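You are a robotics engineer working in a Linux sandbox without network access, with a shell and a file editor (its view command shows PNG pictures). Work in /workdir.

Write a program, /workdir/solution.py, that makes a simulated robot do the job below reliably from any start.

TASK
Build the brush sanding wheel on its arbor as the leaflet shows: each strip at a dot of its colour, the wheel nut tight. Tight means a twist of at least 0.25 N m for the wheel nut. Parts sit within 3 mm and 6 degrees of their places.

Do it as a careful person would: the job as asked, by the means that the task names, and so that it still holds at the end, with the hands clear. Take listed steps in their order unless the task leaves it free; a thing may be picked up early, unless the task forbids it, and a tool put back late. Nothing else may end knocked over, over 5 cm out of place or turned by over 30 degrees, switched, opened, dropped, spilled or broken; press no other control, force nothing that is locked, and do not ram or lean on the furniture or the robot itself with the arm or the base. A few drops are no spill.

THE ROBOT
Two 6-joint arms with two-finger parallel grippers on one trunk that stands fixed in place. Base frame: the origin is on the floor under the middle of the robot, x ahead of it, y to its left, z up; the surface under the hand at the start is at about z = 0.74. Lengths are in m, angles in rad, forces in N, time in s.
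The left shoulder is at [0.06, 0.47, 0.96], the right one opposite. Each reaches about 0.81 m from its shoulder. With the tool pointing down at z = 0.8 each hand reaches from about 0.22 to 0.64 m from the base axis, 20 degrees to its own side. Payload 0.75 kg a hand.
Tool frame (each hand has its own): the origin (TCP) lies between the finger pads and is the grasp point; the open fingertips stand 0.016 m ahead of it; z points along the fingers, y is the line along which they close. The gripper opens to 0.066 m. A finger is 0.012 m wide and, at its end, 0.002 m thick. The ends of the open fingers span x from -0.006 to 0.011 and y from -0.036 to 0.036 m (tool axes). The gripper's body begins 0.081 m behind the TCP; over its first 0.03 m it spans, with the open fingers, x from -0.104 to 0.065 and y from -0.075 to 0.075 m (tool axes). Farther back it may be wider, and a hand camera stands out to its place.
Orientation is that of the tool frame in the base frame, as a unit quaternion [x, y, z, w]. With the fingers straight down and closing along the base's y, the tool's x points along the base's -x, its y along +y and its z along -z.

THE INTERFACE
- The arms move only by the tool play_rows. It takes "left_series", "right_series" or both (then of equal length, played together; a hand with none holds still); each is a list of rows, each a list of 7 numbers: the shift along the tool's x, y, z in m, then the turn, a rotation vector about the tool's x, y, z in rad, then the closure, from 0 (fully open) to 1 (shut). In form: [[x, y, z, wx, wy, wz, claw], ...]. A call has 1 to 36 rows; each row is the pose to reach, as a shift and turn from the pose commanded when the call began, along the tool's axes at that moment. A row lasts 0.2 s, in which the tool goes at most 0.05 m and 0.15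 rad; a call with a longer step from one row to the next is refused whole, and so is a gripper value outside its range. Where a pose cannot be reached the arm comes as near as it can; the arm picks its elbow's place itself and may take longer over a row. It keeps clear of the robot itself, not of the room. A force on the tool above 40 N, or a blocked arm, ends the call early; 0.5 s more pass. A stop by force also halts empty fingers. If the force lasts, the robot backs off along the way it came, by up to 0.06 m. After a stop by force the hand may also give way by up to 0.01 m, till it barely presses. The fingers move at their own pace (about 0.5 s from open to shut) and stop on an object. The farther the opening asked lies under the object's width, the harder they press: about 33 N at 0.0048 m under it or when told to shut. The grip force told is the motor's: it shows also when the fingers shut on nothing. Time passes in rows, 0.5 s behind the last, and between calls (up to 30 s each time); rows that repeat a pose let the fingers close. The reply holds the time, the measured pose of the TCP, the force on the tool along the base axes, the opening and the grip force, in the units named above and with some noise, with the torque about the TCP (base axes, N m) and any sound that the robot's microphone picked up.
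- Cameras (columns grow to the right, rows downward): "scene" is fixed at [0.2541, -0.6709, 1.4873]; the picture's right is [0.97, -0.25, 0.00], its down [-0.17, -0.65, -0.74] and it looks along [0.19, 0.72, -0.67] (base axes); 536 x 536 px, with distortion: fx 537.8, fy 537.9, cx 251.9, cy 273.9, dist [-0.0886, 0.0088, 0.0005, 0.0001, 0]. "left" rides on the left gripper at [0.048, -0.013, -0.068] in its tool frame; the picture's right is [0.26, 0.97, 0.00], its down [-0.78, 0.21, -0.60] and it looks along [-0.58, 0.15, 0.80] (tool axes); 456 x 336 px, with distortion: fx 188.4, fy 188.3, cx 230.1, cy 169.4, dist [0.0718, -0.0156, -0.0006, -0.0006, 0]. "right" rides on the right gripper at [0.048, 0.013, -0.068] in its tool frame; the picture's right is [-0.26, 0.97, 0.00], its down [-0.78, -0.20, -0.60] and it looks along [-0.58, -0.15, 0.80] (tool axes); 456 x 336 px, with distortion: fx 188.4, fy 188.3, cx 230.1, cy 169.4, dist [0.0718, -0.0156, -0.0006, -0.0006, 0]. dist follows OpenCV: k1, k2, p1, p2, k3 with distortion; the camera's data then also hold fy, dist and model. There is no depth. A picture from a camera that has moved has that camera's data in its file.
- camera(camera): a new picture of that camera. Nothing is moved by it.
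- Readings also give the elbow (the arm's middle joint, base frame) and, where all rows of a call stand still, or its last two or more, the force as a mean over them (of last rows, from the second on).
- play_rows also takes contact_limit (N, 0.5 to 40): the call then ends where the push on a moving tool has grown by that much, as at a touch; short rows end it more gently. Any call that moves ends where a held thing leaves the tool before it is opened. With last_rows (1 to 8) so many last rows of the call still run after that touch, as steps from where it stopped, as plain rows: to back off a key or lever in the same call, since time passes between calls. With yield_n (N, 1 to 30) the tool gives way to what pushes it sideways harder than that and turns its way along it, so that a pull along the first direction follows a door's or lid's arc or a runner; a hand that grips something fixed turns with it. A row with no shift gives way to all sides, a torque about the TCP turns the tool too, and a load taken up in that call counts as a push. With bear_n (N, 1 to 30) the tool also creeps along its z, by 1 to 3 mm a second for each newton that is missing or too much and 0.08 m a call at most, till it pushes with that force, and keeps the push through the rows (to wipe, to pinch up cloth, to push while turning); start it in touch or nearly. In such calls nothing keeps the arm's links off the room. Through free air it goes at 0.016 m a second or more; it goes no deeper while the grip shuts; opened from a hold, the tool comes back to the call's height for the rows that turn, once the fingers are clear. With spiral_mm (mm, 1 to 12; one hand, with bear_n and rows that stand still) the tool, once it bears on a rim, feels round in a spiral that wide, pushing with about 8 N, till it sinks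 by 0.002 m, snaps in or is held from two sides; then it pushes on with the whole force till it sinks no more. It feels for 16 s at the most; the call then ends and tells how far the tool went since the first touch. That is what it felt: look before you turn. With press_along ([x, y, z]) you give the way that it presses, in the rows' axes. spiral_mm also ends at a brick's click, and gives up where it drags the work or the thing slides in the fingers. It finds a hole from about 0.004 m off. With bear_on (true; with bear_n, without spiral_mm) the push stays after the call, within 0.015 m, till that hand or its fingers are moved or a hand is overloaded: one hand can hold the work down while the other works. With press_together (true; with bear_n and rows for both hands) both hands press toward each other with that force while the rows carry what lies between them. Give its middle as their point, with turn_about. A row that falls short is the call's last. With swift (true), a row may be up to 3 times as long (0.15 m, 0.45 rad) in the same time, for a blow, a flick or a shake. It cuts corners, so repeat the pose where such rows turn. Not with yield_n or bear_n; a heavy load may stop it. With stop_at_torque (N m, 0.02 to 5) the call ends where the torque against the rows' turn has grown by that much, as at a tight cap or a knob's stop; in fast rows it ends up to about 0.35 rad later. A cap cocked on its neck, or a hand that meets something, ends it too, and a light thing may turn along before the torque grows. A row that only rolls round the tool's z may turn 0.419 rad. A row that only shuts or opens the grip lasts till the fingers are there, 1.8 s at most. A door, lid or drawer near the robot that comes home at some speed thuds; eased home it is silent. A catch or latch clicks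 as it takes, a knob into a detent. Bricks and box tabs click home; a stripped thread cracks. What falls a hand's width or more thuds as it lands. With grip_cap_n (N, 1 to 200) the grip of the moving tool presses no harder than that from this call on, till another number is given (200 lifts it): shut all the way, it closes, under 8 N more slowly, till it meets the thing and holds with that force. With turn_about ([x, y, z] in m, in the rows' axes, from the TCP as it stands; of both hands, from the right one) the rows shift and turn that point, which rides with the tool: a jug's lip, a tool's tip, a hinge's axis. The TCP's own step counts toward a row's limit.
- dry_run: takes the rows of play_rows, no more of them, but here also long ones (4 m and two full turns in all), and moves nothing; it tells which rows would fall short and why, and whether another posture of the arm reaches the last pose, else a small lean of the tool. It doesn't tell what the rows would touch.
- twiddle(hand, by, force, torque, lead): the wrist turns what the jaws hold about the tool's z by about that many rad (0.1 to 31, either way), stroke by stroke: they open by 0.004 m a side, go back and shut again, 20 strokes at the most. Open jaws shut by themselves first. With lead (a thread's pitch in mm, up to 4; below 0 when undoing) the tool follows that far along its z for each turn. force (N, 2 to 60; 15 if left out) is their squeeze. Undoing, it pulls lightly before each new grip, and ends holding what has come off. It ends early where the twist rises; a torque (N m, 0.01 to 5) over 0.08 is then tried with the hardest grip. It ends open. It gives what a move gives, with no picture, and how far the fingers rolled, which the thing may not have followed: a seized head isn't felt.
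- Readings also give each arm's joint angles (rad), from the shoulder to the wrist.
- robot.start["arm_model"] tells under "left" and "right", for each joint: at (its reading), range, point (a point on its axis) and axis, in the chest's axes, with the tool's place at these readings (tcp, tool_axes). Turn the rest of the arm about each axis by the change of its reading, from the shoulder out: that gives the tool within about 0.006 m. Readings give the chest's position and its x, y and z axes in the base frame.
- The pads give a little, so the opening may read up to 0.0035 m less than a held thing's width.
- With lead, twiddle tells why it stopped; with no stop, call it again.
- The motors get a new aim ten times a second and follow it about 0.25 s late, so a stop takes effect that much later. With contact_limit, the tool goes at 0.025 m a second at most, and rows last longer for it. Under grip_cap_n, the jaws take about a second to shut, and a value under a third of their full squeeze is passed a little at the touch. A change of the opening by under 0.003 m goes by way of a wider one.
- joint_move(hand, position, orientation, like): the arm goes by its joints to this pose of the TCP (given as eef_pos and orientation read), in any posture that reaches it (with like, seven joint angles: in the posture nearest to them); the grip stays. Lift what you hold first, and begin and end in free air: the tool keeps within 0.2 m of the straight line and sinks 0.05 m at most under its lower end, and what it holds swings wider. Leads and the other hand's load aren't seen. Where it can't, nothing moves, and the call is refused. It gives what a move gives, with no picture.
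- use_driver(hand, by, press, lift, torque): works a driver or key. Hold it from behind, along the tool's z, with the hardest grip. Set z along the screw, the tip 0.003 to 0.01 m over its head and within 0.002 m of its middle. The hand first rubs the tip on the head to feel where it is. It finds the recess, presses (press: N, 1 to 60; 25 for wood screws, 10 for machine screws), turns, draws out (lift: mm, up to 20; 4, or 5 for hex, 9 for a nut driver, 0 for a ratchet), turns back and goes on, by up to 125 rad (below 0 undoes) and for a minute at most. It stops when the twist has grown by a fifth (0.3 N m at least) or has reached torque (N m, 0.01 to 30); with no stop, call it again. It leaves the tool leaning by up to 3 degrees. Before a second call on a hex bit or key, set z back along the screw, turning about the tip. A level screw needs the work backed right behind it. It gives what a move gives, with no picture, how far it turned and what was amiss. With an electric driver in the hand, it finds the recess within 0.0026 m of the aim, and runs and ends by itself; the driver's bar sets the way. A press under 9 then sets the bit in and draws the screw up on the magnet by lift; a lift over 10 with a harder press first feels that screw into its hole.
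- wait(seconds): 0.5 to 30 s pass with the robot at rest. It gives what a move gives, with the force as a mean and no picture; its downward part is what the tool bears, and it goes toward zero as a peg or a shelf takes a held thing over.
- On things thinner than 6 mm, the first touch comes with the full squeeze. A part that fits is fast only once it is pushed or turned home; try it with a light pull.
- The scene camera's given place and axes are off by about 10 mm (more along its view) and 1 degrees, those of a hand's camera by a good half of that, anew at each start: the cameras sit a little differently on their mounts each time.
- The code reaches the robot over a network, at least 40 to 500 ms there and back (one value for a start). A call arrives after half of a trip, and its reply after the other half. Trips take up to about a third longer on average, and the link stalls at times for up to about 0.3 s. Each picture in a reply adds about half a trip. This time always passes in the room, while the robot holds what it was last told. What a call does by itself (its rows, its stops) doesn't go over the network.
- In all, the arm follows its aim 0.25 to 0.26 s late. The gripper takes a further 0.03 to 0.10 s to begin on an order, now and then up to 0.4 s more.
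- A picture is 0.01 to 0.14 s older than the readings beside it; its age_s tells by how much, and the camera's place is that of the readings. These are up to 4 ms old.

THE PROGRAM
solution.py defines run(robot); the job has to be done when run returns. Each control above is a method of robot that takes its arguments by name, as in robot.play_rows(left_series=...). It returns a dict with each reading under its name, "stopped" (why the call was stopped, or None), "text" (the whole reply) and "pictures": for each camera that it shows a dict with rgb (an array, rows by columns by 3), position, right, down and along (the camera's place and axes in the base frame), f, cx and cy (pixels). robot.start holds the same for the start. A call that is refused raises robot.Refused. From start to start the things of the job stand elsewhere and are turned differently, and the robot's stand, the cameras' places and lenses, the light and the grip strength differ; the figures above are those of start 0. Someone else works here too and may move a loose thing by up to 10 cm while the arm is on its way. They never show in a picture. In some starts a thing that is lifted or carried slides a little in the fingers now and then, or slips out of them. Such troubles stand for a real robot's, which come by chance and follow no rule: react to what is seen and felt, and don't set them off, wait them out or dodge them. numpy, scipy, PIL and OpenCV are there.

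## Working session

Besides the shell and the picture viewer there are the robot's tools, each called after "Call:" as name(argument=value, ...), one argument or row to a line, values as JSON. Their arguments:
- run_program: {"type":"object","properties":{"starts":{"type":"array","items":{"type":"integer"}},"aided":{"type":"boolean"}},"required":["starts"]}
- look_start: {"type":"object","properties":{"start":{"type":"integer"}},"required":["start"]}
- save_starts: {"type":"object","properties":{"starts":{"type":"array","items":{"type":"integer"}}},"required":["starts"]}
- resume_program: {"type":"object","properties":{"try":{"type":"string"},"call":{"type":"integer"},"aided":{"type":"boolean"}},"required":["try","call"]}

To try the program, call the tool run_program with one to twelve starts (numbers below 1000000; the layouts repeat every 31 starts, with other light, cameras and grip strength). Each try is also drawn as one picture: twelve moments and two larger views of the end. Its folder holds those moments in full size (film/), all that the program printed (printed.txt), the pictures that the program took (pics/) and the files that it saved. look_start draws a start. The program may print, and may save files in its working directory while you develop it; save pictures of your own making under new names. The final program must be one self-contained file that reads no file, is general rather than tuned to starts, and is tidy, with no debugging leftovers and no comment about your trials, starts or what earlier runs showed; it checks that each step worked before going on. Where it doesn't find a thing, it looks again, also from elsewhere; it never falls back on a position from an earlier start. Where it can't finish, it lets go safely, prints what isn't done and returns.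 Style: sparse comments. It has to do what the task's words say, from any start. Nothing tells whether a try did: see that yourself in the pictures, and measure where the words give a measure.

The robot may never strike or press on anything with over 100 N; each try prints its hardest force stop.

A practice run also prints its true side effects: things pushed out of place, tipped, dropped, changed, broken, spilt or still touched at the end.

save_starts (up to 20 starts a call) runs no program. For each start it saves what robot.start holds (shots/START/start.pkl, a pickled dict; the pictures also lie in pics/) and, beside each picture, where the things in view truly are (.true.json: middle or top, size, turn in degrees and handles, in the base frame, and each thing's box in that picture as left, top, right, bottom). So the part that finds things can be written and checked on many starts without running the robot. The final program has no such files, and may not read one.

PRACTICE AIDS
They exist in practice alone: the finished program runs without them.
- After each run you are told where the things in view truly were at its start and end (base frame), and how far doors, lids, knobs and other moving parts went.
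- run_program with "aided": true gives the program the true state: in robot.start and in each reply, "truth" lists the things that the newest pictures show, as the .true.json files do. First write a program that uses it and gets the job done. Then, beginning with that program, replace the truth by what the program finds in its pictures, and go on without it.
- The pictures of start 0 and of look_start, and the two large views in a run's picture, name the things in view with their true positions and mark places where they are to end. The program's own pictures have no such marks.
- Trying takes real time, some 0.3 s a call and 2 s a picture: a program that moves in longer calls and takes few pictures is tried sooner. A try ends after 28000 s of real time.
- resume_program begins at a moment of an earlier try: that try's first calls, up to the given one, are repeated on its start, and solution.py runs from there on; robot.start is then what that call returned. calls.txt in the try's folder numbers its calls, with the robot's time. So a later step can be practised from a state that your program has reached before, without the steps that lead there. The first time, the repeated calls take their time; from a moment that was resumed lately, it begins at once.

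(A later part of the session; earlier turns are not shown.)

```bash
cd /workdir && cat src/e_find.py src/f_cell.py
```

```text
# ---------------------------------------------------------------- finding things

def ground_map(view, z, centre, half, cell):
    """The picture laid on the plane at height z: colours, which cells are seen, and the cells' places."""
    xs = centre[0] + np.arange(-half[0], half[0], cell)
    ys = centre[1] + np.arange(-half[1], half[1], cell)
    P = np.stack([*np.meshgrid(xs, ys, indexing="ij"), np.full((len(xs), len(ys)), z)], -1)
    C = apply(inv(view.T), P)
    uv = view.project(C)
    seen = (C[..., 2] > 0.02) & (view.sample(view.free(), uv) > 0.99)
    seen &= (view.T[2, 3] - z) > 0.35 * np.linalg.norm(C, axis=-1)
    return view.sample(view.soft, uv), seen, P


def peaks(score, count, spread, floor):
    top = (score >= cv2.dilate(score, np.ones((spread, spread), np.uint8))) & (score > floor)
    index = np.argwhere(top)
    return [tuple(i) for i in index[np.argsort(-score[top])][:count]]


def outline_places(view, loops, z, centre, half, cell, yaws=(0.0,), count=5):
    """Likely places (score, x, y, yaw) of a level outline at height z, given as closed loops in mm."""
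    rgb, seen, P = ground_map(view, z, centre, half, cell)
    grey = cv2.GaussianBlur(np.log(rgb.mean(2) + 30), (0, 0), 0.8)
    g = cv2.Scharr(grey, -1, 0, 1, scale=1 / 32) + 1j * cv2.Scharr(grey, -1, 1, 0, scale=1 / 32)
    field = g ** 2 / np.maximum(np.abs(g), 0.04) / (np.abs(g) + 1e-6) * cv2.erode(seen.astype(np.uint8), np.ones((5, 5)))
    n = int(np.linalg.norm(np.concatenate(loops), axis=1).max() * MM / cell) + 3
    found = []
    for yaw in yaws:
        kernel, total = np.zeros((2 * n + 1, 2 * n + 1), complex), 0
        for loop in loops:
            points = (loop @ [1, 1j]) * np.exp(1j * yaw) * MM / cell
            for a, b in zip(points, np.roll(points, -1)):
                steps = int(2 * abs(b - a)) + 1
                p = a + (b - a) * (np.arange(steps) + 0.5) / steps
                np.add.at(kernel, (np.rint(p.real).astype(int) + n, np.rint(p.imag).astype(int) + n),
                          -(b - a) ** 2 / abs(b - a) / steps)
                total += abs(b - a)
        score = sum(cv2.filter2D(part(field).astype(np.float32), -1, part(kernel / total).astype(np.float32),
                                 borderType=cv2.BORDER_CONSTANT) for part in (np.real, np.imag))
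        found += [(score[i], *P[i][:2], yaw) for i in peaks(score, count, max(3, n // 2), 0.2)]
    return sorted(found, reverse=True)[:count]


def refine(view, shape, guess, sigma, radius=0.0, depths=(1.0,)):
    """Fits a shape near a guess (base frame), first sliding it by up to radius (m); the fit is in the camera frame."""
    prior = inv(view.T) @ guess
    reach = radius * view.f[0] / max(np.linalg.norm(prior[:3, 3]), 0.05)
    fits = []
    for depth in depths:
        T = pose(prior[:3, :3], prior[:3, 3] * depth)
        if radius:
            T = slide(view, shape, T, reach, max(1.0, reach / 14))[1]
        fits.append(fit_edges(view, shape, T, prior, sigma, (5, 4, 3, 2, 1.5, 1.5)))
    return max(fits, key=lambda fit: fit.score)


def adjoint(T):
    x, y, z = T[:3, 3]
    A = np.zeros((6, 6))
    A[:3, :3] = A[3:, 3:] = T[:3, :3]
    A[:3, 3:] = np.array([[0, -z, y], [z, 0, -x], [-y, x, 0]]) @ T[:3, :3]
    return A


def calibrate(arms, sightings, plate):
    """Joint offsets of both arms and the plate's pose, from (arm, joint readings, fit of the plate) triples."""
    whiten = []
    for arm, _, fit in sightings:
        A = adjoint(inv(fit.T) @ arm.mount @ shift(z=-0.03))
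        cover = 9 * np.linalg.inv(fit.info + np.eye(6)) + A @ np.diag([0.0008 ** 2] * 3 + [0.006 ** 2] * 3) @ A.T
        whiten.append(np.linalg.cholesky(np.linalg.inv(cover)).T)

    def residuals(x):
        offsets, T = dict(zip(arms, x[:12].reshape(2, 6))), pose(rot_z(x[15]), x[12:15])
        misses = [W @ to_vec(inv(fit.T) @ arm.mount @ inv(arm.forward(q + offsets[arm])) @ T)
                  for (arm, q, fit), W in zip(sightings, whiten)]
        return np.r_[np.ravel(misses), x[:12] / np.tile([0.02, 0.025, 0.035, 0.05, 0.05, 0.06], 2), (x[14] - TABLE) / 0.002]

    x = np.r_[arms[0].offsets, arms[1].offsets, plate[:3, 3], yaw_of(plate)]
    for loss in ("soft_l1", "cauchy"):
        x = least_squares(residuals, x, loss=loss, f_scale=2.0, x_scale=0.01).x
    arms[0].offsets, arms[1].offsets = x[:6], x[6:12]
    misses = np.linalg.norm(residuals(x)[:-13].reshape(-1, 6), axis=1)
    return pose(rot_z(x[15]), x[12:15]), misses


def paint(view, kind, T):
    """The share of the kind's coloured spots that look right with the thing at T (camera frame); None if few are seen."""
    eye, hits = inv(T)[:3, 3], []
    for points, normal, test in kind.spots:
        P = points * MM
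        P = P[(unit(eye - P) @ normal > 0.12) & view.sees(apply(T, P))]
        P = P[~hidden(P + 0.5 * MM * normal, eye, kind.shape.solids)]
        hits += list(test(view.sample(view.soft, view.project(apply(T, P))) / view.white))
    return np.mean(hits) if len(hits) >= 4 else None


def rest_sigma(kind, across, yaw):
    """How far a thing that rests on something level may differ from a guess."""
    return [across, across, 1.5 * MM, 0.015, 0.015, 0.002 if kind.round else yaw]


def sight(view, kind, guess, sigma, radius=0.0, depths=(1.0,)):
    """A fit of the kind near a guess, whose score also counts colour and how much of the thing is in view."""
    fit = refine(view, kind.shape, guess, sigma, radius, depths)
    colour = paint(view, kind, fit.T)
    fit.score *= (0.8 if colour is None else min(1.0, 0.15 + 1.2 * colour)) * min(1.0, fit.count / (0.3 * len(kind.shape.rows)))
    fit.world = view.T @ fit.T
    return fit


def dot_places(view, z, centre, half, cell=1.5 * MM):
    """Likely places (score, x, y, yaw) of the hub's ring of alternating dots."""
    rgb, seen, P = ground_map(view, z, centre, half, cell)
    rgb = rgb / view.white
    blueness = ((rgb[..., 2] - rgb[..., 0]) / (rgb.sum(2) + 0.3) * seen).astype(np.float32)
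    s = np.arange(-14, 15) * cell
    w = s[:, None] + 1j * s
    ring = np.exp(-((np.abs(w) - DOT_RADIUS) / 0.0025) ** 2)
    kernel = ring / ring.sum() * np.exp(6j * np.angle(w))
    answer = sum(k * cv2.filter2D(blueness, -1, part(kernel).astype(np.float32)) for k, part in ((1, np.real), (1j, np.imag)))
    score = np.abs(answer).astype(np.float32)
    return [(score[i], *P[i][:2], np.angle(answer[i]) / 6) for i in peaks(score, 2, 21, 0.02)]


def find_round(views, kind, floor=TABLE):
    """Poses of upright things of a round kind, the surest first."""
    found = []
    for view in views:
        z = floor + kind.block.top - MM
        centre = view.on_plane(view.c - [0, 40], z)
        centre = view.T[:3, 3] + (centre - view.T[:3, 3]) * min(1.0, 0.3 / np.linalg.norm(centre - view.T[:3, 3]))
        if kind is HUB:
            places = dot_places(view, z, centre, (0.3, 0.3))
        else:
            yaws = (0.0,) if kind.round else np.arange(0, 72, 12) * DEG
            places = outline_places(view, kind.outline, z, centre, (0.3, 0.3), 0.002, yaws, 4)
        for _, x, y, yaw in places:
            fit = sight(view, kind, shift(x, y, floor) @ turn(yaw), rest_sigma(kind, 0.005, 0.1), 0.003)
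            if fit.score > 0.45:
                found.append((fit.score * min(1.0, 0.3 / np.linalg.norm(fit.T[:3, 3])), view, fit.world))
    clusters = []
    for score, view, T in sorted(found, key=lambda f: -f[0]):
        near = [c for c in clusters if np.linalg.norm(c[1][:3, 3] - T[:3, 3]) < 0.015]
        if near:
            near[0][0].setdefault(view, score)
        else:
            clusters.append(({view: score}, T))
    return sorted(((sum(scores.values()), upright(T)) for scores, T in clusters), key=lambda c: -c[0])


def combine(views, kind, T, across, yaw):
    """The level pose of a thing near T on which the views agree, and its best score."""
    fits = [sight(view, kind, T, rest_sigma(kind, across, yaw), across) for view in views]
    weights = np.array([fit.score ** 3 * fit.count / np.linalg.norm(fit.T[:3, 3]) ** 2 for fit in fits]) + 1e-9
    move = np.average([to_vec(inv(T) @ fit.world) for fit in fits], axis=0, weights=weights)
    return T @ shift(*move[:2]) @ turn(move[5]), max(fit.score for fit in fits)


def find_racks(views):
    """Poses of the racks, each turned so that its strips' beads lie toward +y, with the kind of strips in it."""
    centre, half, cell = (0.52, 0.03), (0.36, 0.62), 0.004
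    votes = total = 0
    for view in views:
        rgb, seen, P = ground_map(view, TABLE + 0.015, centre, half, cell)
        weight = seen / np.linalg.norm(P - view.T[:3, 3], axis=-1) ** 2
        votes = votes + weight * is_wood(rgb / view.white)
        total = total + weight * ~(is_red(rgb / view.white) | is_blue(rgb / view.white))
    wood = (votes / np.maximum(total, 1e-6) - 0.4 * (total > 0)).astype(np.float32)
    s = np.arange(-40, 41) * cell
    found = []
    for yaw in np.arange(-90, 90, 3) * DEG:
        w = (s[:, None] + 1j * s) * np.exp(-1j * yaw)
        inside = (np.abs(w.real) < 0.128) & (np.abs(w.imag) < 0.041)
        score = cv2.filter2D(wood, -1, (inside / inside.sum()).astype(np.float32), borderType=cv2.BORDER_CONSTANT)
        found += [(score[i], *P[i][:2], yaw) for i in peaks(score, 3, 31, 0.2)]
    racks = []
    for _, x, y, yaw in sorted(found, reverse=True):
        if all(np.hypot(x - T[0, 3], y - T[1, 3]) > 0.15 for T, _ in racks):
            T = shift(x, y, TABLE) @ turn(yaw)
            near = [view for view in views if np.linalg.norm(view.T[:3, 3] - T[:3, 3]) < 0.42]
            for across in (0.012, 0.004):
                T = combine(near or views, RACK, T, across, 0.05)[0]
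            options = [(T @ R, kind) for R in RACK.turns for kind in (COARSE, FINE)]
            racks.append(max(options, key=lambda o: sum(painted(near, o[1], o[0] @ pocket) for pocket in POCKETS)))
    return racks


def painted(views, kind, T):
    shares = [paint(view, kind, inv(view.T) @ T) for view in views]
    return np.mean([s for s in shares if s is not None] or [0.0])


def find_leaflet(views, plate):
    """The leaflet's pose: its foot is a long line behind the plate, along which its outline is slid."""
    foot, lines = [np.array([[0, -220.0], [0, 220]])], []
    for view in views:
        lines += outline_places(view, foot, TABLE, plate[:2, 3] + [0.17, 0], (0.12, 0.45), 0.004, np.arange(-21, 22, 1.5) * DEG, 2)
    options = []
    for _, x, y, yaw in sorted((line for line in lines if line[1] > plate[0, 3] + 0.07), reverse=True)[:8]:
        T = shift(x, y, TABLE) @ turn(yaw) @ shift(y=plate[1, 3] - y)
        steps, score = np.arange(-0.15, 0.15, 0.003), 0
        for view in views:
            k, _, normal, dark = LEAFLET.visible(view, inv(view.T) @ T)
            uv = view.pixel(apply(T, LEAFLET.rows[k, None, :3] + steps[:, None] * [0, 1, 0]))
            if len(k):
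                clear = [contrast(view, uv + d * normal[:, None], normal, dark)[1] for d in (-3, -1.5, 0, 1.5, 3)]
                score = score + np.minimum(np.max(clear, 0) / 0.05, 1).sum(0)
        options.append((np.max(score), T @ shift(y=steps[np.argmax(score)])))
    return max(options, key=lambda option: option[0])[1] if options else None
# ---------------------------------------------------------------- moving among things

def room(points, margins, poses, blocks):
    """For each pose, the least distance of the points from the table and the blocks."""
    P = np.einsum("nij,kj->nki", poses[:, :3, :3], points) + poses[:, None, :3, 3]
    least = P[..., 2] - TABLE
    for block in blocks:
        near = block.distance(poses[:, :3, 3]) < 0.22
        if near.any():
            least[near] = np.minimum(least[near], block.distance(P[near]))
    return (least - margins).min(1)


def joint_path(waypoints):
    path = []
    for a, b in zip(waypoints, waypoints[1:]):
        n = int(np.linalg.norm((b - a) / [0.075, 0.075, 0.11, 0.13, 0.13, 0.14])) + 1
        if np.abs(b - a).max() > 1e-6:
            path += [a + (b - a) * k / n for k in range(1, n + 1)]
    return path


class Cell:
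    """Both arms and what stands on the table."""

    def __init__(self, robot):
        self.robot = robot
        self.arms = [Arm(robot, "left"), Arm(robot, "right")]
        self.stand = Block(shift(), 0.91, half=(0.165, 1))
        self.leaflet = Block(shift(0.92, 0, TABLE), 0.29, half=(0.28, 1))
        self.unknown = [Block(shift(z=TABLE), 0.14, half=(2, 2))]
        self.plate, self.arbor, self.things = None, [], []
        self.working = None

    def blocks(self, *ignored):
        return ([self.stand, self.leaflet] + self.unknown + self.arbor +
                [thing.block() for thing in self.things if thing not in ignored and thing.T is not None])

    @staticmethod
    def rest_angles(arm):
        return arm.inverse(pose(leaning(np.pi, 0), (0.3, -0.52 * arm.sign, 1.0)))

    def begin(self):
        for arm in self.arms[::-1]:
            arm.jump(self.rest_angles(arm))

    def park(self):
        if self.working:
            self.travel(self.working, self.working.forward(self.rest_angles(self.working)))
            self.working = None

    def travel(self, arm, T, opening=None):
        """Takes the hand to T by its joints, over whatever is in the way."""
        if self.working is not arm:
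            self.park()
            self.working = arm
        points, margins = hand_points(max(arm.width, opening or 0))
        if arm.load:
            carried = apply(arm.load.held, arm.load.kind.points)
            points, margins = np.r_[points, carried], np.r_[margins, np.zeros(len(carried))]
        a, b, blocks, best = arm.q, arm.inverse(T), self.blocks(arm.load), None
        for first, second in sorted(itertools.product((0, 0.06, 0.14, 0.25, 0.4), repeat=2), key=sum):
            path = joint_path([a, a - [0, first, 0, 0, 0, 0], b - [0, second, 0, 0, 0, 0], b]) or [b]
            poses = np.array([arm.forward(q) for q in [a] + [q for p, r in zip([a] + path, path) for q in ((p + r) / 2, r)]])
            free = room(points, margins, poses, blocks)
            ends = [free[k] + 0.25 * np.linalg.norm(poses[:, :3, 3] - poses[k, :3, 3], axis=1) for k in (0, -1)]
            lack = (np.minimum(np.minimum(*ends) - 2 * MM, 0.025) - free).max()
            if best is None or lack < best[0] - 2 * MM:
                best = lack, path
            if lack <= 0:
                break
        arm.follow(best[1], opening)

    def viewpoint(self, target, distance, arms=None, bearing=None, slant=0.2):
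        """An arm and a pose from which its camera sees the target, as nearly as can be from the bearing and slant."""
        options = []
        for arm in arms or self.arms:
            home = np.arctan2(*(arm.shoulder - target)[1::-1])
            grid = list(itertools.product(home + np.arange(-80, 81, 16) * DEG, np.arange(-0.5, 1.15, 0.1)))
            poses = np.array([arm.aim(target, toward, lean, distance) for toward, lean in grid])
            towards, leans = np.array(grid).T
            free = room(*hand_points(OPEN), poses, self.blocks())
            cost = 2 * np.abs(leans + 0.28 - slant) + 0.5 * np.abs(wrap(towards - (home if bearing is None else bearing)))
            cost += 0.3 * (arm is not self.working) + 1000 * np.maximum(0.03 - free, 0) + 1000 * (arm.slack(poses) < 0.04)
            options.append((cost.min(), arm.side, arm, poses[cost.argmin()]))
        cost, _, arm, T = min(options)
        return (arm, T) if cost < 12 else (None, None)

    def look_at(self, target, distance, arms=None, bearing=None, slant=0.2):
        for more in (0, 0.04, 0.08, 0.14, 0.2):
            arm, T = self.viewpoint(np.asarray(target, float), distance + more, arms, bearing, slant)
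            if arm:
                self.travel(arm, T, None if arm.load else OPEN)
                return arm.look()
        raise Failed("no way to look at a place")

    def survey(self):
        """Looks over the table, finds the arbor's plate, and calibrates both arms on it."""
        views = []
        for arm in self.arms:
            for x, y in ((0.33, 0.42), (0.52, 0.42), (0.68, 0.36), (0.6, 0.2), (0.52, 0.04), (0.42, 0.22), (0.33, 0.06)):
                views.append(self.look_at((x, 0.03 - y * arm.sign, TABLE), 0.3, [arm], np.pi))
            arm.fit_mount([view for view in views if view.arm is arm])
        loose, outline = [0.03] * 3 + [0.08] * 3, [rounded_square(60, 12.5)]
        found = []
        for view in views:
            for _, x, y, yaw in outline_places(view, outline, TABLE + PLATE_TOP, (0.5, 0.03), (0.3, 0.4), 0.004, np.arange(-40, 45, 10) * DEG, 2):
                fit = refine(view, PLATE, shift(x, y, TABLE) @ turn(yaw), loose, 0.008, (0.96, 1, 1.04))
                found.append((fit.score * min(fit.count, 250), view.T @ fit.T))
        self.plate = max(found, key=lambda f: f[0])[1]
        self.plate = shift(*self.plate[:2, 3], TABLE) @ turn(wrap(yaw_of(self.plate), np.pi / 2))
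        self.unknown = [Block(shift(z=TABLE), 0.075, half=(2, 2)), Block(self.plate, STUD_TOP + 0.01, 0.03)]
        close = []
        for arm in self.arms[::-1]:
            home = np.arctan2(*(arm.shoulder - self.plate[:3, 3])[1::-1])
            for swing, slant in ((-1.1, 1.0), (-0.5, 0.5), (0.1, 1.0), (0.6, 0.5), (1.1, 1.0)):
                close.append(self.look_at(self.plate[:3, 3] + 0.03 * UP, 0.22, [arm], home + swing, slant))
        for radius, sigma in ((0.03, loose), (0.005, [0.01] * 3 + [0.02] * 3), (0.003, [0.01] * 3 + [0.02] * 3)):
            fits = [(view, refine(view, PLATE, self.plate, sigma, radius, (0.96, 1, 1.04))) for view in close + views]
            self.sightings = [(view.arm, view.q, fit) for view, fit in fits if fit.score > 0.6 and fit.count > 150]
            self.plate, misses = calibrate(self.arms, self.sightings, self.plate)
            for view in close + views:
                view.arm.place(view)
        for arm in self.arms:
            if sum(a is arm and miss < 3 for (a, _, _), miss in zip(self.sightings, misses)) < 3:
                raise Failed(f"the {arm.side} camera does not find the arbor's plate")
        self.arbor = [Block(self.plate, PLATE_TOP, 0.012, (0.048, 0.048)), Block(self.plate, HEX_TOP, 0.01),
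                      Block(self.plate, STUD_TOP, 0.006)]
        self.arbor += [Block(self.plate @ shift(x, y), PLATE_TOP + 0.008, 0.008) for x in (-0.045, 0.045) for y in (-0.045, 0.045)]
        leaflet = find_leaflet(views, self.plate)
        if leaflet is not None:
            self.leaflet = Block(leaflet @ pose(rot_y(0.514)) @ shift(0.1), 0.29, half=(0.103, 0.23), bottom=-0.1)
        return close + views
```

```bash
cd /workdir && cat src/g_handle.py src/h_job.py
```

```text
# ---------------------------------------------------------------- picking and placing

STAND_OFF = 0.04
REGRASP_COST = 2.0


class Lost(Failed):
    """A thing that is not where it was taken to be."""


class Handler(Cell):
    """Finds loose things, and brings them to where they are wanted, changing the hold on the table if need be."""

    def take_stock(self):
        views = self.survey()
        for kind, count in ((HUB, 1), (FLANGE, 2), (NUT, 1), (COLLAR, 1)):
            for _ in range(count):
                self.things.append(Thing(kind))
                self.spot(views, self.things[-1])
        for T, kind in find_racks(views)[:2]:
            rack = Thing(RACK, T)
            self.things.append(rack)
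            for pocket in POCKETS:
                self.things.append(Thing(kind, T @ pocket))
                self.things[-1].rack = rack
        self.unknown = []

    def spot(self, views, thing):
        """Gives the thing the surest pose in these views that no other thing takes up."""
        others = self.arbor + [self.leaflet] + [other.block() for other in self.things if other is not thing and other.T is not None]
        for score, T in find_round(views, thing.kind):
            if score > 0.5 and min(block.distance(apply(T, thing.kind.middle)) for block in others) > 0.01:
                thing.T = T
                return True
        return False

    def hold_costs(self, thing, places, rise):
        """For each place, arm and grasp: the cost of the best turn of the thing, and which turn that is."""
        kind, blocks = thing.kind, self.blocks(thing)
        turned = (np.array(places)[:, None] @ kind.turns).reshape(-1, 4, 4)
        cost = np.full((len(turned), 2, len(kind.grasps)), np.inf)
        for (a, arm), (g, grasp) in itertools.product(enumerate(self.arms), enumerate(kind.grasps)):
            T = turned @ grasp.T
            slack = np.min([arm.slack(P) for P in (T, T @ shift(z=-STAND_OFF - 0.015), shift(z=rise) @ T)], 0)
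            k = np.flatnonzero(slack > 0.04)
            if len(k):
                free = np.min([room(*hand_points(grasp.opening), P, blocks) for P in (T[k], T[k] @ shift(z=-STAND_OFF))], 0)
                cost[k, a, g] = (grasp.cost + 4 * np.maximum(0.3 - slack[k], 0) + 150 * np.maximum(0.005 - free, 0) +
                                 1500 * np.maximum(-free, 0) + np.where(free < -0.004, np.inf, 0))
        cost = cost.reshape(len(places), len(kind.turns), 2, -1)
        return cost.min(1), cost.argmin(1)

    def stations(self, thing):
        """Free places on the table at which the thing may be stood."""
        spots = np.array([(x, y, TABLE) for x in np.arange(0.33, 0.5, 0.02) for y in np.arange(-0.3, 0.33, 0.02)])
        free = np.min([block.distance(spots + 0.005 * UP) for block in self.blocks(thing)], 0)
        chosen = []
        for spot in spots[np.argsort(-np.minimum(free, 0.075) + 0.02 * np.abs(spots[:, 1]) + 0.05 * np.abs(spots[:, 0] - 0.37))]:
            if len(chosen) < 8 and all(np.linalg.norm(spot - other) > 0.07 for other, _ in chosen):
                chosen.append((spot, free[(spots == spot).all(1)][0]))
        return [(shift(*spot) @ turn(yaw) @ shift(-thing.kind.middle[0]), 40 * max(0.075 - space, 0))
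                for spot, space in chosen if space > 0.04 for yaw in np.arange(0, 359 / len(thing.kind.turns), 15) * DEG]

    def route(self, thing, goals, rise):
        """The arm and grasp for the next move, the turn at the pick, where the thing goes, and the goal's number if it is one."""
        pick, pick_turn = self.hold_costs(thing, [thing.T], 0.04)
        put, put_turn = self.hold_costs(thing, goals, rise)
        places = list(goals)
        if (pick + put).min() - pick.min() - put.min() > REGRASP_COST or not np.isfinite((pick + put).min()):
            stations, tight = zip(*self.stations(thing))
            at, at_turn = self.hold_costs(thing, stations, 0.04)
            direct = put
            for _ in range(2):
                onward = (at + put.min(0)).min((1, 2)) + REGRASP_COST + np.array(tight)
                put = np.r_[direct, at + onward[:, None, None]]
            places, put_turn = places + list(stations), np.r_[put_turn, at_turn]
        n, a, g = np.unravel_index((pick + put).argmin(), put.shape)
        if not np.isfinite((pick + put)[n, a, g]):
            raise Failed(f"no hold takes the {thing.kind.name} to its place")
        turns = thing.kind.turns
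        return (self.arms[a], thing.kind.grasps[g], turns[pick_turn[0, a, g]], places[n] @ turns[put_turn[n, a, g]],
                n if n < len(goals) else None)

    def pick(self, arm, thing, grasp, turned):
        kind, T = thing.kind, thing.T @ turned
        self.travel(arm, T @ grasp.T @ shift(z=-STAND_OFF - 0.012), grasp.opening)
        for _ in range(3):
            ready = T @ grasp.T @ shift(z=-STAND_OFF)
            arm.reach(ready, ready @ shift(z=-0.008), np.inf, 1)
            fit = sight(arm.look(), kind, T, rest_sigma(kind, 0.008, 0.12), 0.012)
            if fit.score < 0.5:
                raise Lost(f"the {kind.name} is not where it was")
            (far, angle), T = gap(T, upright(fit.world)), upright(fit.world)
            thing.T = T
            if far < 0.008 and angle < 0.12:
                break
        goal = T @ grasp.T
        if arm.reach(goal, goal @ shift(z=-0.03), 0, 1) > 1.8 * MM:
            arm.reach(goal, goal @ shift(z=-0.008), 1.8 * MM, 2)
        thing.held = inv(arm.T) @ T
        thing.held[1, 3] = inv(grasp.T)[1, 3]
        if abs(arm.grip(0) - grasp.width) > 0.004:
            self.let_go(arm, grasp.opening)
            raise Lost(f"the grip missed the {kind.name}")
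        arm.load, arm.pinch, thing.T = thing, arm.width, None
        arm.line(shift(z=0.04) @ arm.T, 0.008)

    def let_go(self, arm, opening):
        width = arm.width
        arm.grip(*(min(width + more, opening) for more in (0.004, 0.008)), opening)
        if arm.load:
            arm.load.T, arm.load = arm.T @ arm.load.held, None
        arm.line(arm.T @ shift(z=-STAND_OFF), 0.01)

    def check_hold(self, arm):
        """Measures how the thing sits in the hand; returns the picture."""
        thing, view = arm.load, arm.look()
        best = Fit(None)
        for swing in (0, -0.12, 0.12, -0.25, 0.25, -0.4, 0.4):
            if best.score < 0.65 and abs(arm.width - arm.pinch) < 0.004:
                guess = view.tool @ pose(rot_y(swing), (0, 0, 0.009)) @ shift(z=-0.009) @ thing.held
                sigma = [0.004] * 3 + [0.05, 0.05, 0.002 if thing.kind.round else 0.05]
                best = max(best, sight(view, thing.kind, guess, sigma, 0.004, (0.97, 1, 1.03)), key=lambda fit: fit.score)
        if best.score < 0.4:
            raise Lost(f"the {thing.kind.name} is not in the hand")
        thing.held = inv(view.tool) @ best.world
        return view

    def hover(self, arm, T):
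        """Carries the held thing to pose T, coming down on it, and looks."""
        goal = T @ inv(arm.load.held)
        if gap(arm.T, goal)[0] > 0.02:
            self.travel(arm, shift(z=0.012) @ goal)
        arm.reach(goal, shift(z=0.006) @ goal, np.inf, 1)
        return self.check_hold(arm)

    def set_down(self, arm, T, opening):
        self.hover(arm, shift(z=0.012) @ T)
        goal = T @ inv(arm.load.held)
        arm.reach(shift(z=0.003) @ goal, shift(z=0.009) @ goal, 1.5 * MM, 2)
        arm.press_on([shift(z=z * MM) @ goal for z in (1.5, 0, -1.5, -2.5)])
        thing = arm.load
        self.let_go(arm, opening)
        thing.T = shift(z=TABLE - thing.T[2, 3]) @ upright(thing.T)

    def fetch(self, thing, goals, rise):
        """Ends with the thing in a hand that can take it to a goal: the arm, the grasp, that pose and its number."""
        for _ in range(4):
            arm, grasp, turned, target, number = self.route(thing, goals, rise)
            self.pick(arm, thing, grasp, turned)
            thing.rack = None
            if number is not None:
                return arm, grasp, target, number
            self.set_down(arm, target, grasp.opening)
        raise Failed(f"the {thing.kind.name} does not get into a fit hold")
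# ---------------------------------------------------------------- the job

STRIP_DEPTH = 0.025


class Job(Handler):
    """The steps of the leaflet."""

    def sunk(self, arm, mouth):
        return mouth[2, 3] - (arm.T @ arm.load.held)[2, 3]

    def enter(self, arm, mouth, tolerance, radius):
        """Brings the held thing's foot down into a close fit, feeling round if it lands on the rim."""
        held = arm.load.held
        goal = mouth @ inv(held)
        arm.reach(shift(z=0.003) @ goal, shift(z=0.009) @ goal, tolerance, 3, held[:3, 3])
        arm.press_on([shift(z=-z * MM) @ goal for z in (-1.5, 0, 1.5, 3, 5, 7)])
        if self.sunk(arm, mouth) < 0.004:
            turns = np.linspace(0, 1, 31)[1:]
            arm.press_on([shift(*(radius * t * heading(6 * np.pi * t) - 0.007 * UP)) @ goal for t in turns] +
                         [shift(z=-0.007) @ goal] * 2)
        return self.sunk(arm, mouth) >= 0.004

    def slide_on(self, thing, height):
        """Puts a ring or the hub on the arbor, down to this height."""
        seat = self.plate @ shift(z=height)
        arm, grasp, seat, _ = self.fetch(thing, [seat], STUD_TOP - height + 0.025)
        mouth = shift(z=HEX_TOP - height) @ seat
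        self.hover(arm, shift(z=STUD_TOP - HEX_TOP + 0.008) @ mouth)
        for _ in range(5):
            arm.line(shift(z=0.012) @ mouth @ inv(thing.held), 0.006)
            if self.enter(arm, mouth, 1.0 * MM, 0.005):
                break
            self.hover(arm, shift(z=0.008) @ mouth)
        else:
            raise Failed(f"the {thing.kind.name} does not go onto the arbor")
        arm.line(shift(z=-0.003) @ seat @ inv(thing.held), 0.005)
        self.let_go(arm, grasp.opening)
        thing.T, thing.fitted = seat, True
        return sight(arm.look(), thing.kind, seat, [0.003] * 3 + [0.02] * 3, 0.004)

    def fit_strip(self, strip, hub, slots):
        """Slides the strip into one of these slots; returns which."""
        places = [turn(slot * np.pi / 6) @ shift(SLOT_RADIUS, 0, STRIP_HEIGHT) for slot in slots]
        arm, grasp, _, n = self.fetch(strip, [hub.T @ place @ shift(z=-STRIP_DEPTH) for place in places], STRIP_DEPTH + 0.025)
        mouth = hub.T @ places[n]
        for _ in range(6):
            view = self.hover(arm, shift(z=0.007) @ mouth)
            view.blockers.append((arm.mount @ strip.held, strip.kind.shape.solids))
            fit = sight(view, HUB, hub.T, [0.003] * 3 + [0.015, 0.015, 0.04], 0.003)
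            mouth = fit.world @ places[n]
            if self.enter(arm, mouth, 0.7 * MM, 0.0035):
                break
        else:
            raise Failed(f"the {strip.kind.name} does not go into its slot")
        arm.line(shift(z=-STRIP_DEPTH) @ mouth @ inv(strip.held), 0.004)
        self.sunk(arm, mouth)
        view = self.check_hold(arm)
        view.blockers.append((arm.mount @ strip.held, strip.kind.shape.solids))
        sight(view, HUB, fit.world, [0.003] * 3 + [0.015, 0.015, 0.04], 0.003)
        self.let_go(arm, grasp.opening)
        strip.T, strip.fitted = hub.T @ places[n] @ shift(z=-STRIP_HEIGHT), True
        arm.look()
        return slots[n]
```

```bash
cd /workdir && cat build.py exp/rec.py exp/e3.py exp/tail.py mock2.py dev.py sh.py
```

```text
import sys,glob
s='\n\n'.join(open(f).read().strip()+'\n' for f in sorted(glob.glob('/workdir/src/*.py')))
if len(sys.argv)>1:
    s+='\n\n'+open('/workdir/exp/rec.py').read()+'\n\n'+open(f'/workdir/exp/{sys.argv[1]}.py').read()+'\n\n'+open('/workdir/exp/tail.py').read()
open('/workdir/solution.py','w').write(s)
import pickle as _pk, time as _time, traceback as _tb, functools as _ft
np.set_printoptions(linewidth=200,suppress=True,precision=1)
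_out=open('out.txt','w',buffering=1); _R=[None]
def say(*a): print(*a,file=_out)
class Rec:
    def __init__(s,r): s.r=r; s.start=r.start; s.Refused=r.Refused; s.log=[]; s.pics=[]; s.tag=''; s.last=r.start; s.extra={'fits':[]}; s.n0=0; _R[0]=s
    def __getattr__(s,n):
        def f(**kw):
            rep=getattr(s.r,n)(**kw)
            if n=='camera':
                p=rep['pictures'][kw['camera']]
                s.pics.append(dict(p,tag=s.tag,cam=kw['camera'],call=s.n0+len(s.log)+1,truth=rep.get('truth'),state={k:v for k,v in s.last.items() if k not in('pictures','text','truth','arm_model')}))
            else: s.last=rep
            s.log.append((n,kw,{k:v for k,v in rep.items() if k not in('pictures','truth')},s.tag))
            return rep
        return f
    def save(s): _pk.dump({'log':s.log,'pics':s.pics,'extra':s.extra},open('log.pkl','wb'))
_KINDS={k.name:k for k in (COLLAR,FLANGE,HUB,NUT,COARSE,FINE,RACK)}
def _enc(o,job):
    if isinstance(o,Kind): return ('K',o.name)
    if isinstance(o,Thing): return ('T',job.things.index(o))
    if isinstance(o,Arm): return ('A',job.arms.index(o))
    if isinstance(o,Block): return ('B',dict(o.__dict__))
    if isinstance(o,list): return ('L',[_enc(x,job) for x in o])
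    return ('V',o)
def _dec(e,job):
    k,v=e
    if k=='K': return _KINDS[v]
    if k=='T': return job.things[v]
    if k=='A': return job.arms[v]
    if k=='B': b=Block.__new__(Block); b.__dict__.update(v); return b
    if k=='L': return [_dec(x,job) for x in v]
    return v
def checkpoint(job,name):
    r=_R[0]; E=lambda o,skip=():{k:_enc(v,job) for k,v in o.__dict__.items() if k not in skip+('robot','reply','sightings')}
    st=dict(job=E(job,('arms','things')),arms=[E(a) for a in job.arms],things=[E(t) for t in job.things],call=r.n0+len(r.log),t=r.last['t'],q=r.last['left_joint angles']+r.last['right_joint angles'])
    r.extra.setdefault('cp',{})[name]=st; r.extra.update(plate=job.plate,offsets=[a.offsets for a in job.arms],mounts=[a.mount for a in job.arms],given=[a.given_mount for a in job.arms])
    say('== checkpoint',name,'call',st['call'],'t',st['t'])
def restore(r,run,name):
    st=_pk.load(open(f'/workdir/runs/{run}/log.pkl','rb'))['extra']['cp'][name]
    job=Job.__new__(Job); job.robot=r; job.arms=[Arm.__new__(Arm) for _ in st['arms']]; job.things=[Thing(None) for _ in st['things']]
    for o,d in [(job,st['job'])]+list(zip(job.arms,st['arms']))+list(zip(job.things,st['things'])): o.__dict__.update({k:_dec(v,job) for k,v in d.items()})
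    for a in job.arms: a.robot=r
    r.n0=st['call']; rep=r.wait(seconds=0.5)
    say('restored',st['t'],rep['t'],np.abs(np.array(rep['left_joint angles']+rep['right_joint angles'])-st['q']).max())
    for a in job.arms: a.take(rep)
    return job
def _short(v):
    if isinstance(v,Thing): return v.kind.name
    if isinstance(v,Kind): return v.name
    if isinstance(v,Arm): return v.side
    if isinstance(v,Grasp): return 'g(%d,%d)'%(np.arctan2(-v.T[1,2],-v.T[0,2])/DEG,round(np.arccos(-v.T[2,2])/DEG))
    if isinstance(v,np.ndarray) and v.shape==(4,4): return '[%.1f %.1f %.1f %.0f]'%(*v[:3,3]*1000,yaw_of(v)/DEG)
    if isinstance(v,(bool,np.bool_,int,np.integer,str)) or v is None: return str(v)
    if isinstance(v,(float,np.floating)): return '%.4g'%v
    if isinstance(v,tuple): return '('+' '.join(map(_short,v))+')'
    return '.'
_depth=[0]
def trace(cls,*names):
    for n in names:
        def w(f,n):
            def g(self,*a,**k):
                r=_R[0]; old=r.tag; r.tag=n; say(' '*_depth[0]+f'>{n}',*map(_short,a),f"@{r.n0+len(r.log)} t{r.last['t']:.0f}"); _depth[0]+=1
                try:
                    res=f(self,*a,**k)
                    if _short(res) not in('None','.'): say(' '*_depth[0]+'=',_short(res))
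                    return res
                except Exception as e: say(' '*_depth[0]+'!',type(e).__name__,e); raise
                finally: _depth[0]-=1; r.tag=old
            return g
        if hasattr(cls,n): setattr(cls,n,w(getattr(cls,n),n))
_sight=sight; _quiet=[0]
def sight(view,kind,guess,*a,**k):
    f=_sight(view,kind,guess,*a,**k)
    if not _quiet[0]:
        _R[0].extra['fits'].append((view.n,kind.name,inv(view.T)@guess,f.T,f.score))
        say(' '*_depth[0]+f'see#{view.n}',kind.name,'%.2f'%f.score,f.count,to_vec(inv(guess)@f.world)*1000)
    return f
def _hush(f):
    def g(*a,**k):
        _quiet[0]+=1
        try: return f(*a,**k)
        finally: _quiet[0]-=1
    return g
for _n in ('find_round','find_racks','find_strips','find_fallen'):
    if _n in globals(): globals()[_n]=_hush(globals()[_n])
_look=Arm.look
def _l(s): v=_look(s); v.n=len(_R[0].pics)-1; return v
Arm.look=_l
_learn=Arm.learn
def _le(s,T):
    p=s.load.held[:3,3] if s.load else np.zeros(3); say(' '*_depth[0]+'miss',(apply(s.T,p)-apply(T,p))*1000,'rot',to_vec(s.T@inv(T))[3:]*1000); _learn(s,T)
Arm.learn=_le
trace(Arm,'grip','regain')
trace(Job,'route','pick','set_down','let_go','check_hold','enter','sunk','slide_on','fit_strip','push_home','start_nut','screw_nut','stroke','search','recover','spot','salvage','step')
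def experiment(r):
    job=Job(r); job.begin(); job.take_stock(); checkpoint(job,'stock')
    for t in job.things:
        if t.rack is None: say(t.kind.name,_short(t.T))
    say('plate',_short(job.plate),[a.offsets*1000 for a in job.arms])
    h=PLATE_TOP
    for kind in (COLLAR,FLANGE,HUB):
        t=next(t for t in job.things if t.kind is kind)
        job.slide_on(t,h); h+=kind.block.top; checkpoint(job,kind.name)
    job.park(); checkpoint(job,'parked')
    hub=next(t for t in job.things if t.kind is HUB); hub.T=job.plate@shift(z=h-0.06)
    slots=[1,3,5,7,9,11]
    for k in range(3):
        s=min((t for t in job.things if t.kind is COARSE and not t.fitted),key=lambda t:t.T[0,3])
        slots.remove(job.fit_strip(s,hub,slots)); checkpoint(job,'red%d'%k)
    job.park()
def run(robot):
    r=Rec(robot); t0=_time.time(); c0=_time.process_time()
    try: experiment(r)
    except Exception: say(_tb.format_exc()); print(_tb.format_exc()[-400:])
    finally: say('real',round(_time.time()-t0),'cpu',round(_time.process_time()-c0),'robot',r.last['t']); r.save()
# offline run: replays survey pictures of a logged run, then fakes perfect perception
import sys,os,types,pickle,numpy as np
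src=open('/workdir/solution.py').read(); os.chdir('/tmp'); sys.path.insert(0,'/workdir')
from mock import Mock
G={'__name__':'sol'}; exec(compile(src,'solution.py','exec'),G); globals().update({k:v for k,v in G.items() if k[0]!='_'})
n=int(sys.argv[1]); m=Mock(n); L=pickle.load(open(f'/workdir/runs/010_start{n}/log.pkl','rb'))
pics=iter(L['pics'][:24]); cam0=m.camera
import io,contextlib
def cam(camera):
    p=next(pics,None)
    if p is not None: assert p['cam']==camera; return {'pictures':{camera:p}}
    with contextlib.redirect_stdout(io.StringIO()): return cam0(camera)
m.camera=cam
s0=G['_sight']
def fake(view,kind,guess,*a,**k):
    if view.n<24: return s0(view,kind,guess,*a,**k)
    f=Fit(inv(view.T)@guess,None,1.0,100); f.world=guess; return f
G['_sight']=fake
p0=Job.pick
def pk(self,arm,thing,grasp,turned):
    m.w=grasp.width; return p0(self,arm,thing,grasp,turned)
Job.pick=pk; m.w=0; rep0=m.rep
def rep():
    r=rep0(); r['stopped']=None
    for h in('left','right'): r[h+'_gripper_width']=max(m.w,r[h+'_gripper_width'])
    return r
m.rep=rep; Arm.lag=lambda s,q,w:np.zeros(6)
G['run'](m)
import sys,glob,pickle,json,os,time
for _f in sorted(glob.glob('/workdir/src/*.py')):
    exec(compile(open(_f).read(),_f,'exec'))
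from sheet import sheet
np.set_printoptions(linewidth=200,suppress=True,precision=3)
def start(s): return pickle.load(open(f'/workdir/shots/{s}/start.pkl','rb'))
def log(n): return pickle.load(open(sorted(glob.glob(f'/workdir/runs/{n}'))[-1]+'/log.pkl','rb'))
def rd(r,h): return pose(Rotation.from_quat(r[h+'_orientation']).as_matrix(),r[h+'_eef_pos'])
def draw(view,items,sc=2,crop=None,gamma=0.7,text=''):
    im=(255*(view.soft/255)**gamma).astype(np.uint8)
    x0,y0,x1,y1=crop or (0,0,im.shape[1],im.shape[0])
    im=cv2.resize(im[y0:y1,x0:x1],None,fx=sc,fy=sc,interpolation=cv2.INTER_CUBIC)
    for n,(sh,T) in enumerate(items):
        k,uv,nr,d=sh.visible(view,T)
        for u in uv: cv2.circle(im,tuple((((u-[x0,y0]+0.5)*sc-0.5)*16).round().astype(int).tolist()),10,[(0,255,0),(255,255,0),(0,255,255),(255,0,255)][n%4],-1,cv2.LINE_AA,4)
    cv2.putText(im,text,(3,12),0,0.42,(255,128,0),1,cv2.LINE_AA)
    return im
def bundle(make,x0,items,sig_x,reaches=(3,2,1.5,1.5),verbose=True):
    """items: dicts view,T,prior,sigma,(arg),(group). make(x,arg)->Shape. groups share T"""
    x=np.array(x0,float); n=len(x)
    groups={}
    for i,it in enumerate(items): groups.setdefault(it.get('group',i),[]).append(it)
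    for reach in reaches:
        cache={}
        def shapes(arg):
            if arg not in cache:
                cache[arg]=(make(x,arg),[make(x+np.eye(n)[j]*1e-5,arg).rows[:,:3] for j in range(n)])
            return cache[arg]
        H=np.diag(np.array(sig_x,float)**-2.); g=H@(np.array(x0)-x); back=[]; E=[]
        for G in groups.values():
            T=G[0]['T']; held=np.diag(np.array(G[0]['sigma'],float)**-2)
            A=held.copy(); B=np.zeros((6,n)); b=held@to_vec(inv(T)@G[0]['prior'])
            for it in G:
                v=it['view']; sh,ds=shapes(it.get('arg'))
                k,uv,nr,dark=sh.visible(v,T)
                if len(k)<6: continue
                off,cl=match_edges(v,uv,nr,dark,reach)
                w=cl*sh.rows[k,14]*np.clip(1-(off/(reach+0.3))**2,0,None)**2/0.64
                J=pixel_jacobian(v,T,sh.rows[k,:3],nr)
                Jx=np.array([((v.project(apply(T,d[k]))-uv)*nr).sum(1)/1e-5 for d in ds]).T
                A+=(J.T*w)@J; B+=(J.T*w)@Jx; b+=J.T@(w*off); H+=(Jx.T*w)@Jx; g+=Jx.T@(w*off); E.append((off,w))
            Ai=np.linalg.inv(A); H-=B.T@Ai@B; g-=B.T@Ai@b; back.append((G,Ai,B,b))
        dx=np.linalg.solve(H,g); x=x+dx
        for G,Ai,B,b in back:
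            T=G[0]['T']@to_pose(Ai@(b-B@dx))
            for it in G: it['T']=T
        o=np.concatenate([e[0] for e in E]); w=np.concatenate([e[1] for e in E])
        if verbose: print(reach,'rms',np.sqrt((w*o*o).sum()/w.sum()).round(3),x.round(2))
    if verbose: print('sd',np.sqrt(np.diag(np.linalg.inv(H))).round(2))
    return x
class _R: pass
def arms_of(st):
    r=_R(); r.start=start(st); return [Arm(r,'left'),Arm(r,'right')]
def mkview(arms,p):
    arm=arms[p['cam']=='right']; v=View(p); v.arm=arm; v.width=p['state'][p['cam']+'_gripper_width']; v.q=arm.inverse(v.given@arm.given_mount@PADS); arm.place(v); return v
def cal(name):
    L=log(name); arms=arms_of(int(name.split('start')[1])%31) if 'start' not in L['extra'] else None
    if arms is None:
        r=_R(); r.start=L['extra']['start']; arms=[Arm(r,'left'),Arm(r,'right')]
    for a,o,m in zip(arms,L['extra']['offsets'],L['extra']['mounts']): a.offsets=o; a.mount=m
    return L,arms
def mosaic(views,z=TABLE,cell=0.002):
    best=None
    for v in views:
        rgb,seen,P=ground_map(v,z,(0.52,0.03),(0.33,0.56),cell); d=np.where(seen,np.linalg.norm(P-v.T[:3,3],axis=-1)**2/(v.T[2,3]-z),9)
        if best is None: best=np.full(d.shape,8.); im=np.zeros(rgb.shape)
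        m=d<best; best[m]=d[m]; im[m]=rgb[m]
    return im[::-1,::-1].astype(np.uint8).copy()
import sys,glob
from common import *
# usage: sh.py run scale cols sel[:crop] ...   sel = tag or index or a-b
d=sorted(glob.glob(f'runs/{sys.argv[1]}*'))[-1]; sc=float(sys.argv[2]); cols=int(sys.argv[3])
P=pickle.load(open(d+'/log.pkl','rb'))['pics']
ims=[]
for n in sys.argv[4:]:
    crop=None
    if ':' in n: n,c=n.split(':'); crop=list(map(int,c.split(',')))
    if n[0].isdigit():
        a=list(map(int,n.split('-'))); idx=range(a[0],a[-1]+1)
    else: idx=[i for i,p in enumerate(P) if p['tag']==n]
    for k in idx:
        i=P[k]['rgb']
        if crop: i=i[crop[1]:crop[3],crop[0]:crop[2]]
        i=cv2.resize(i,None,fx=sc,fy=sc,interpolation=cv2.INTER_CUBIC if sc>1 else cv2.INTER_AREA)
        cv2.putText(i,f"{k} {P[k]['tag']}",(3,14),0,0.5,(255,255,0),1); ims.append(i)
sheet(ims,cols,'v/a.png')
```

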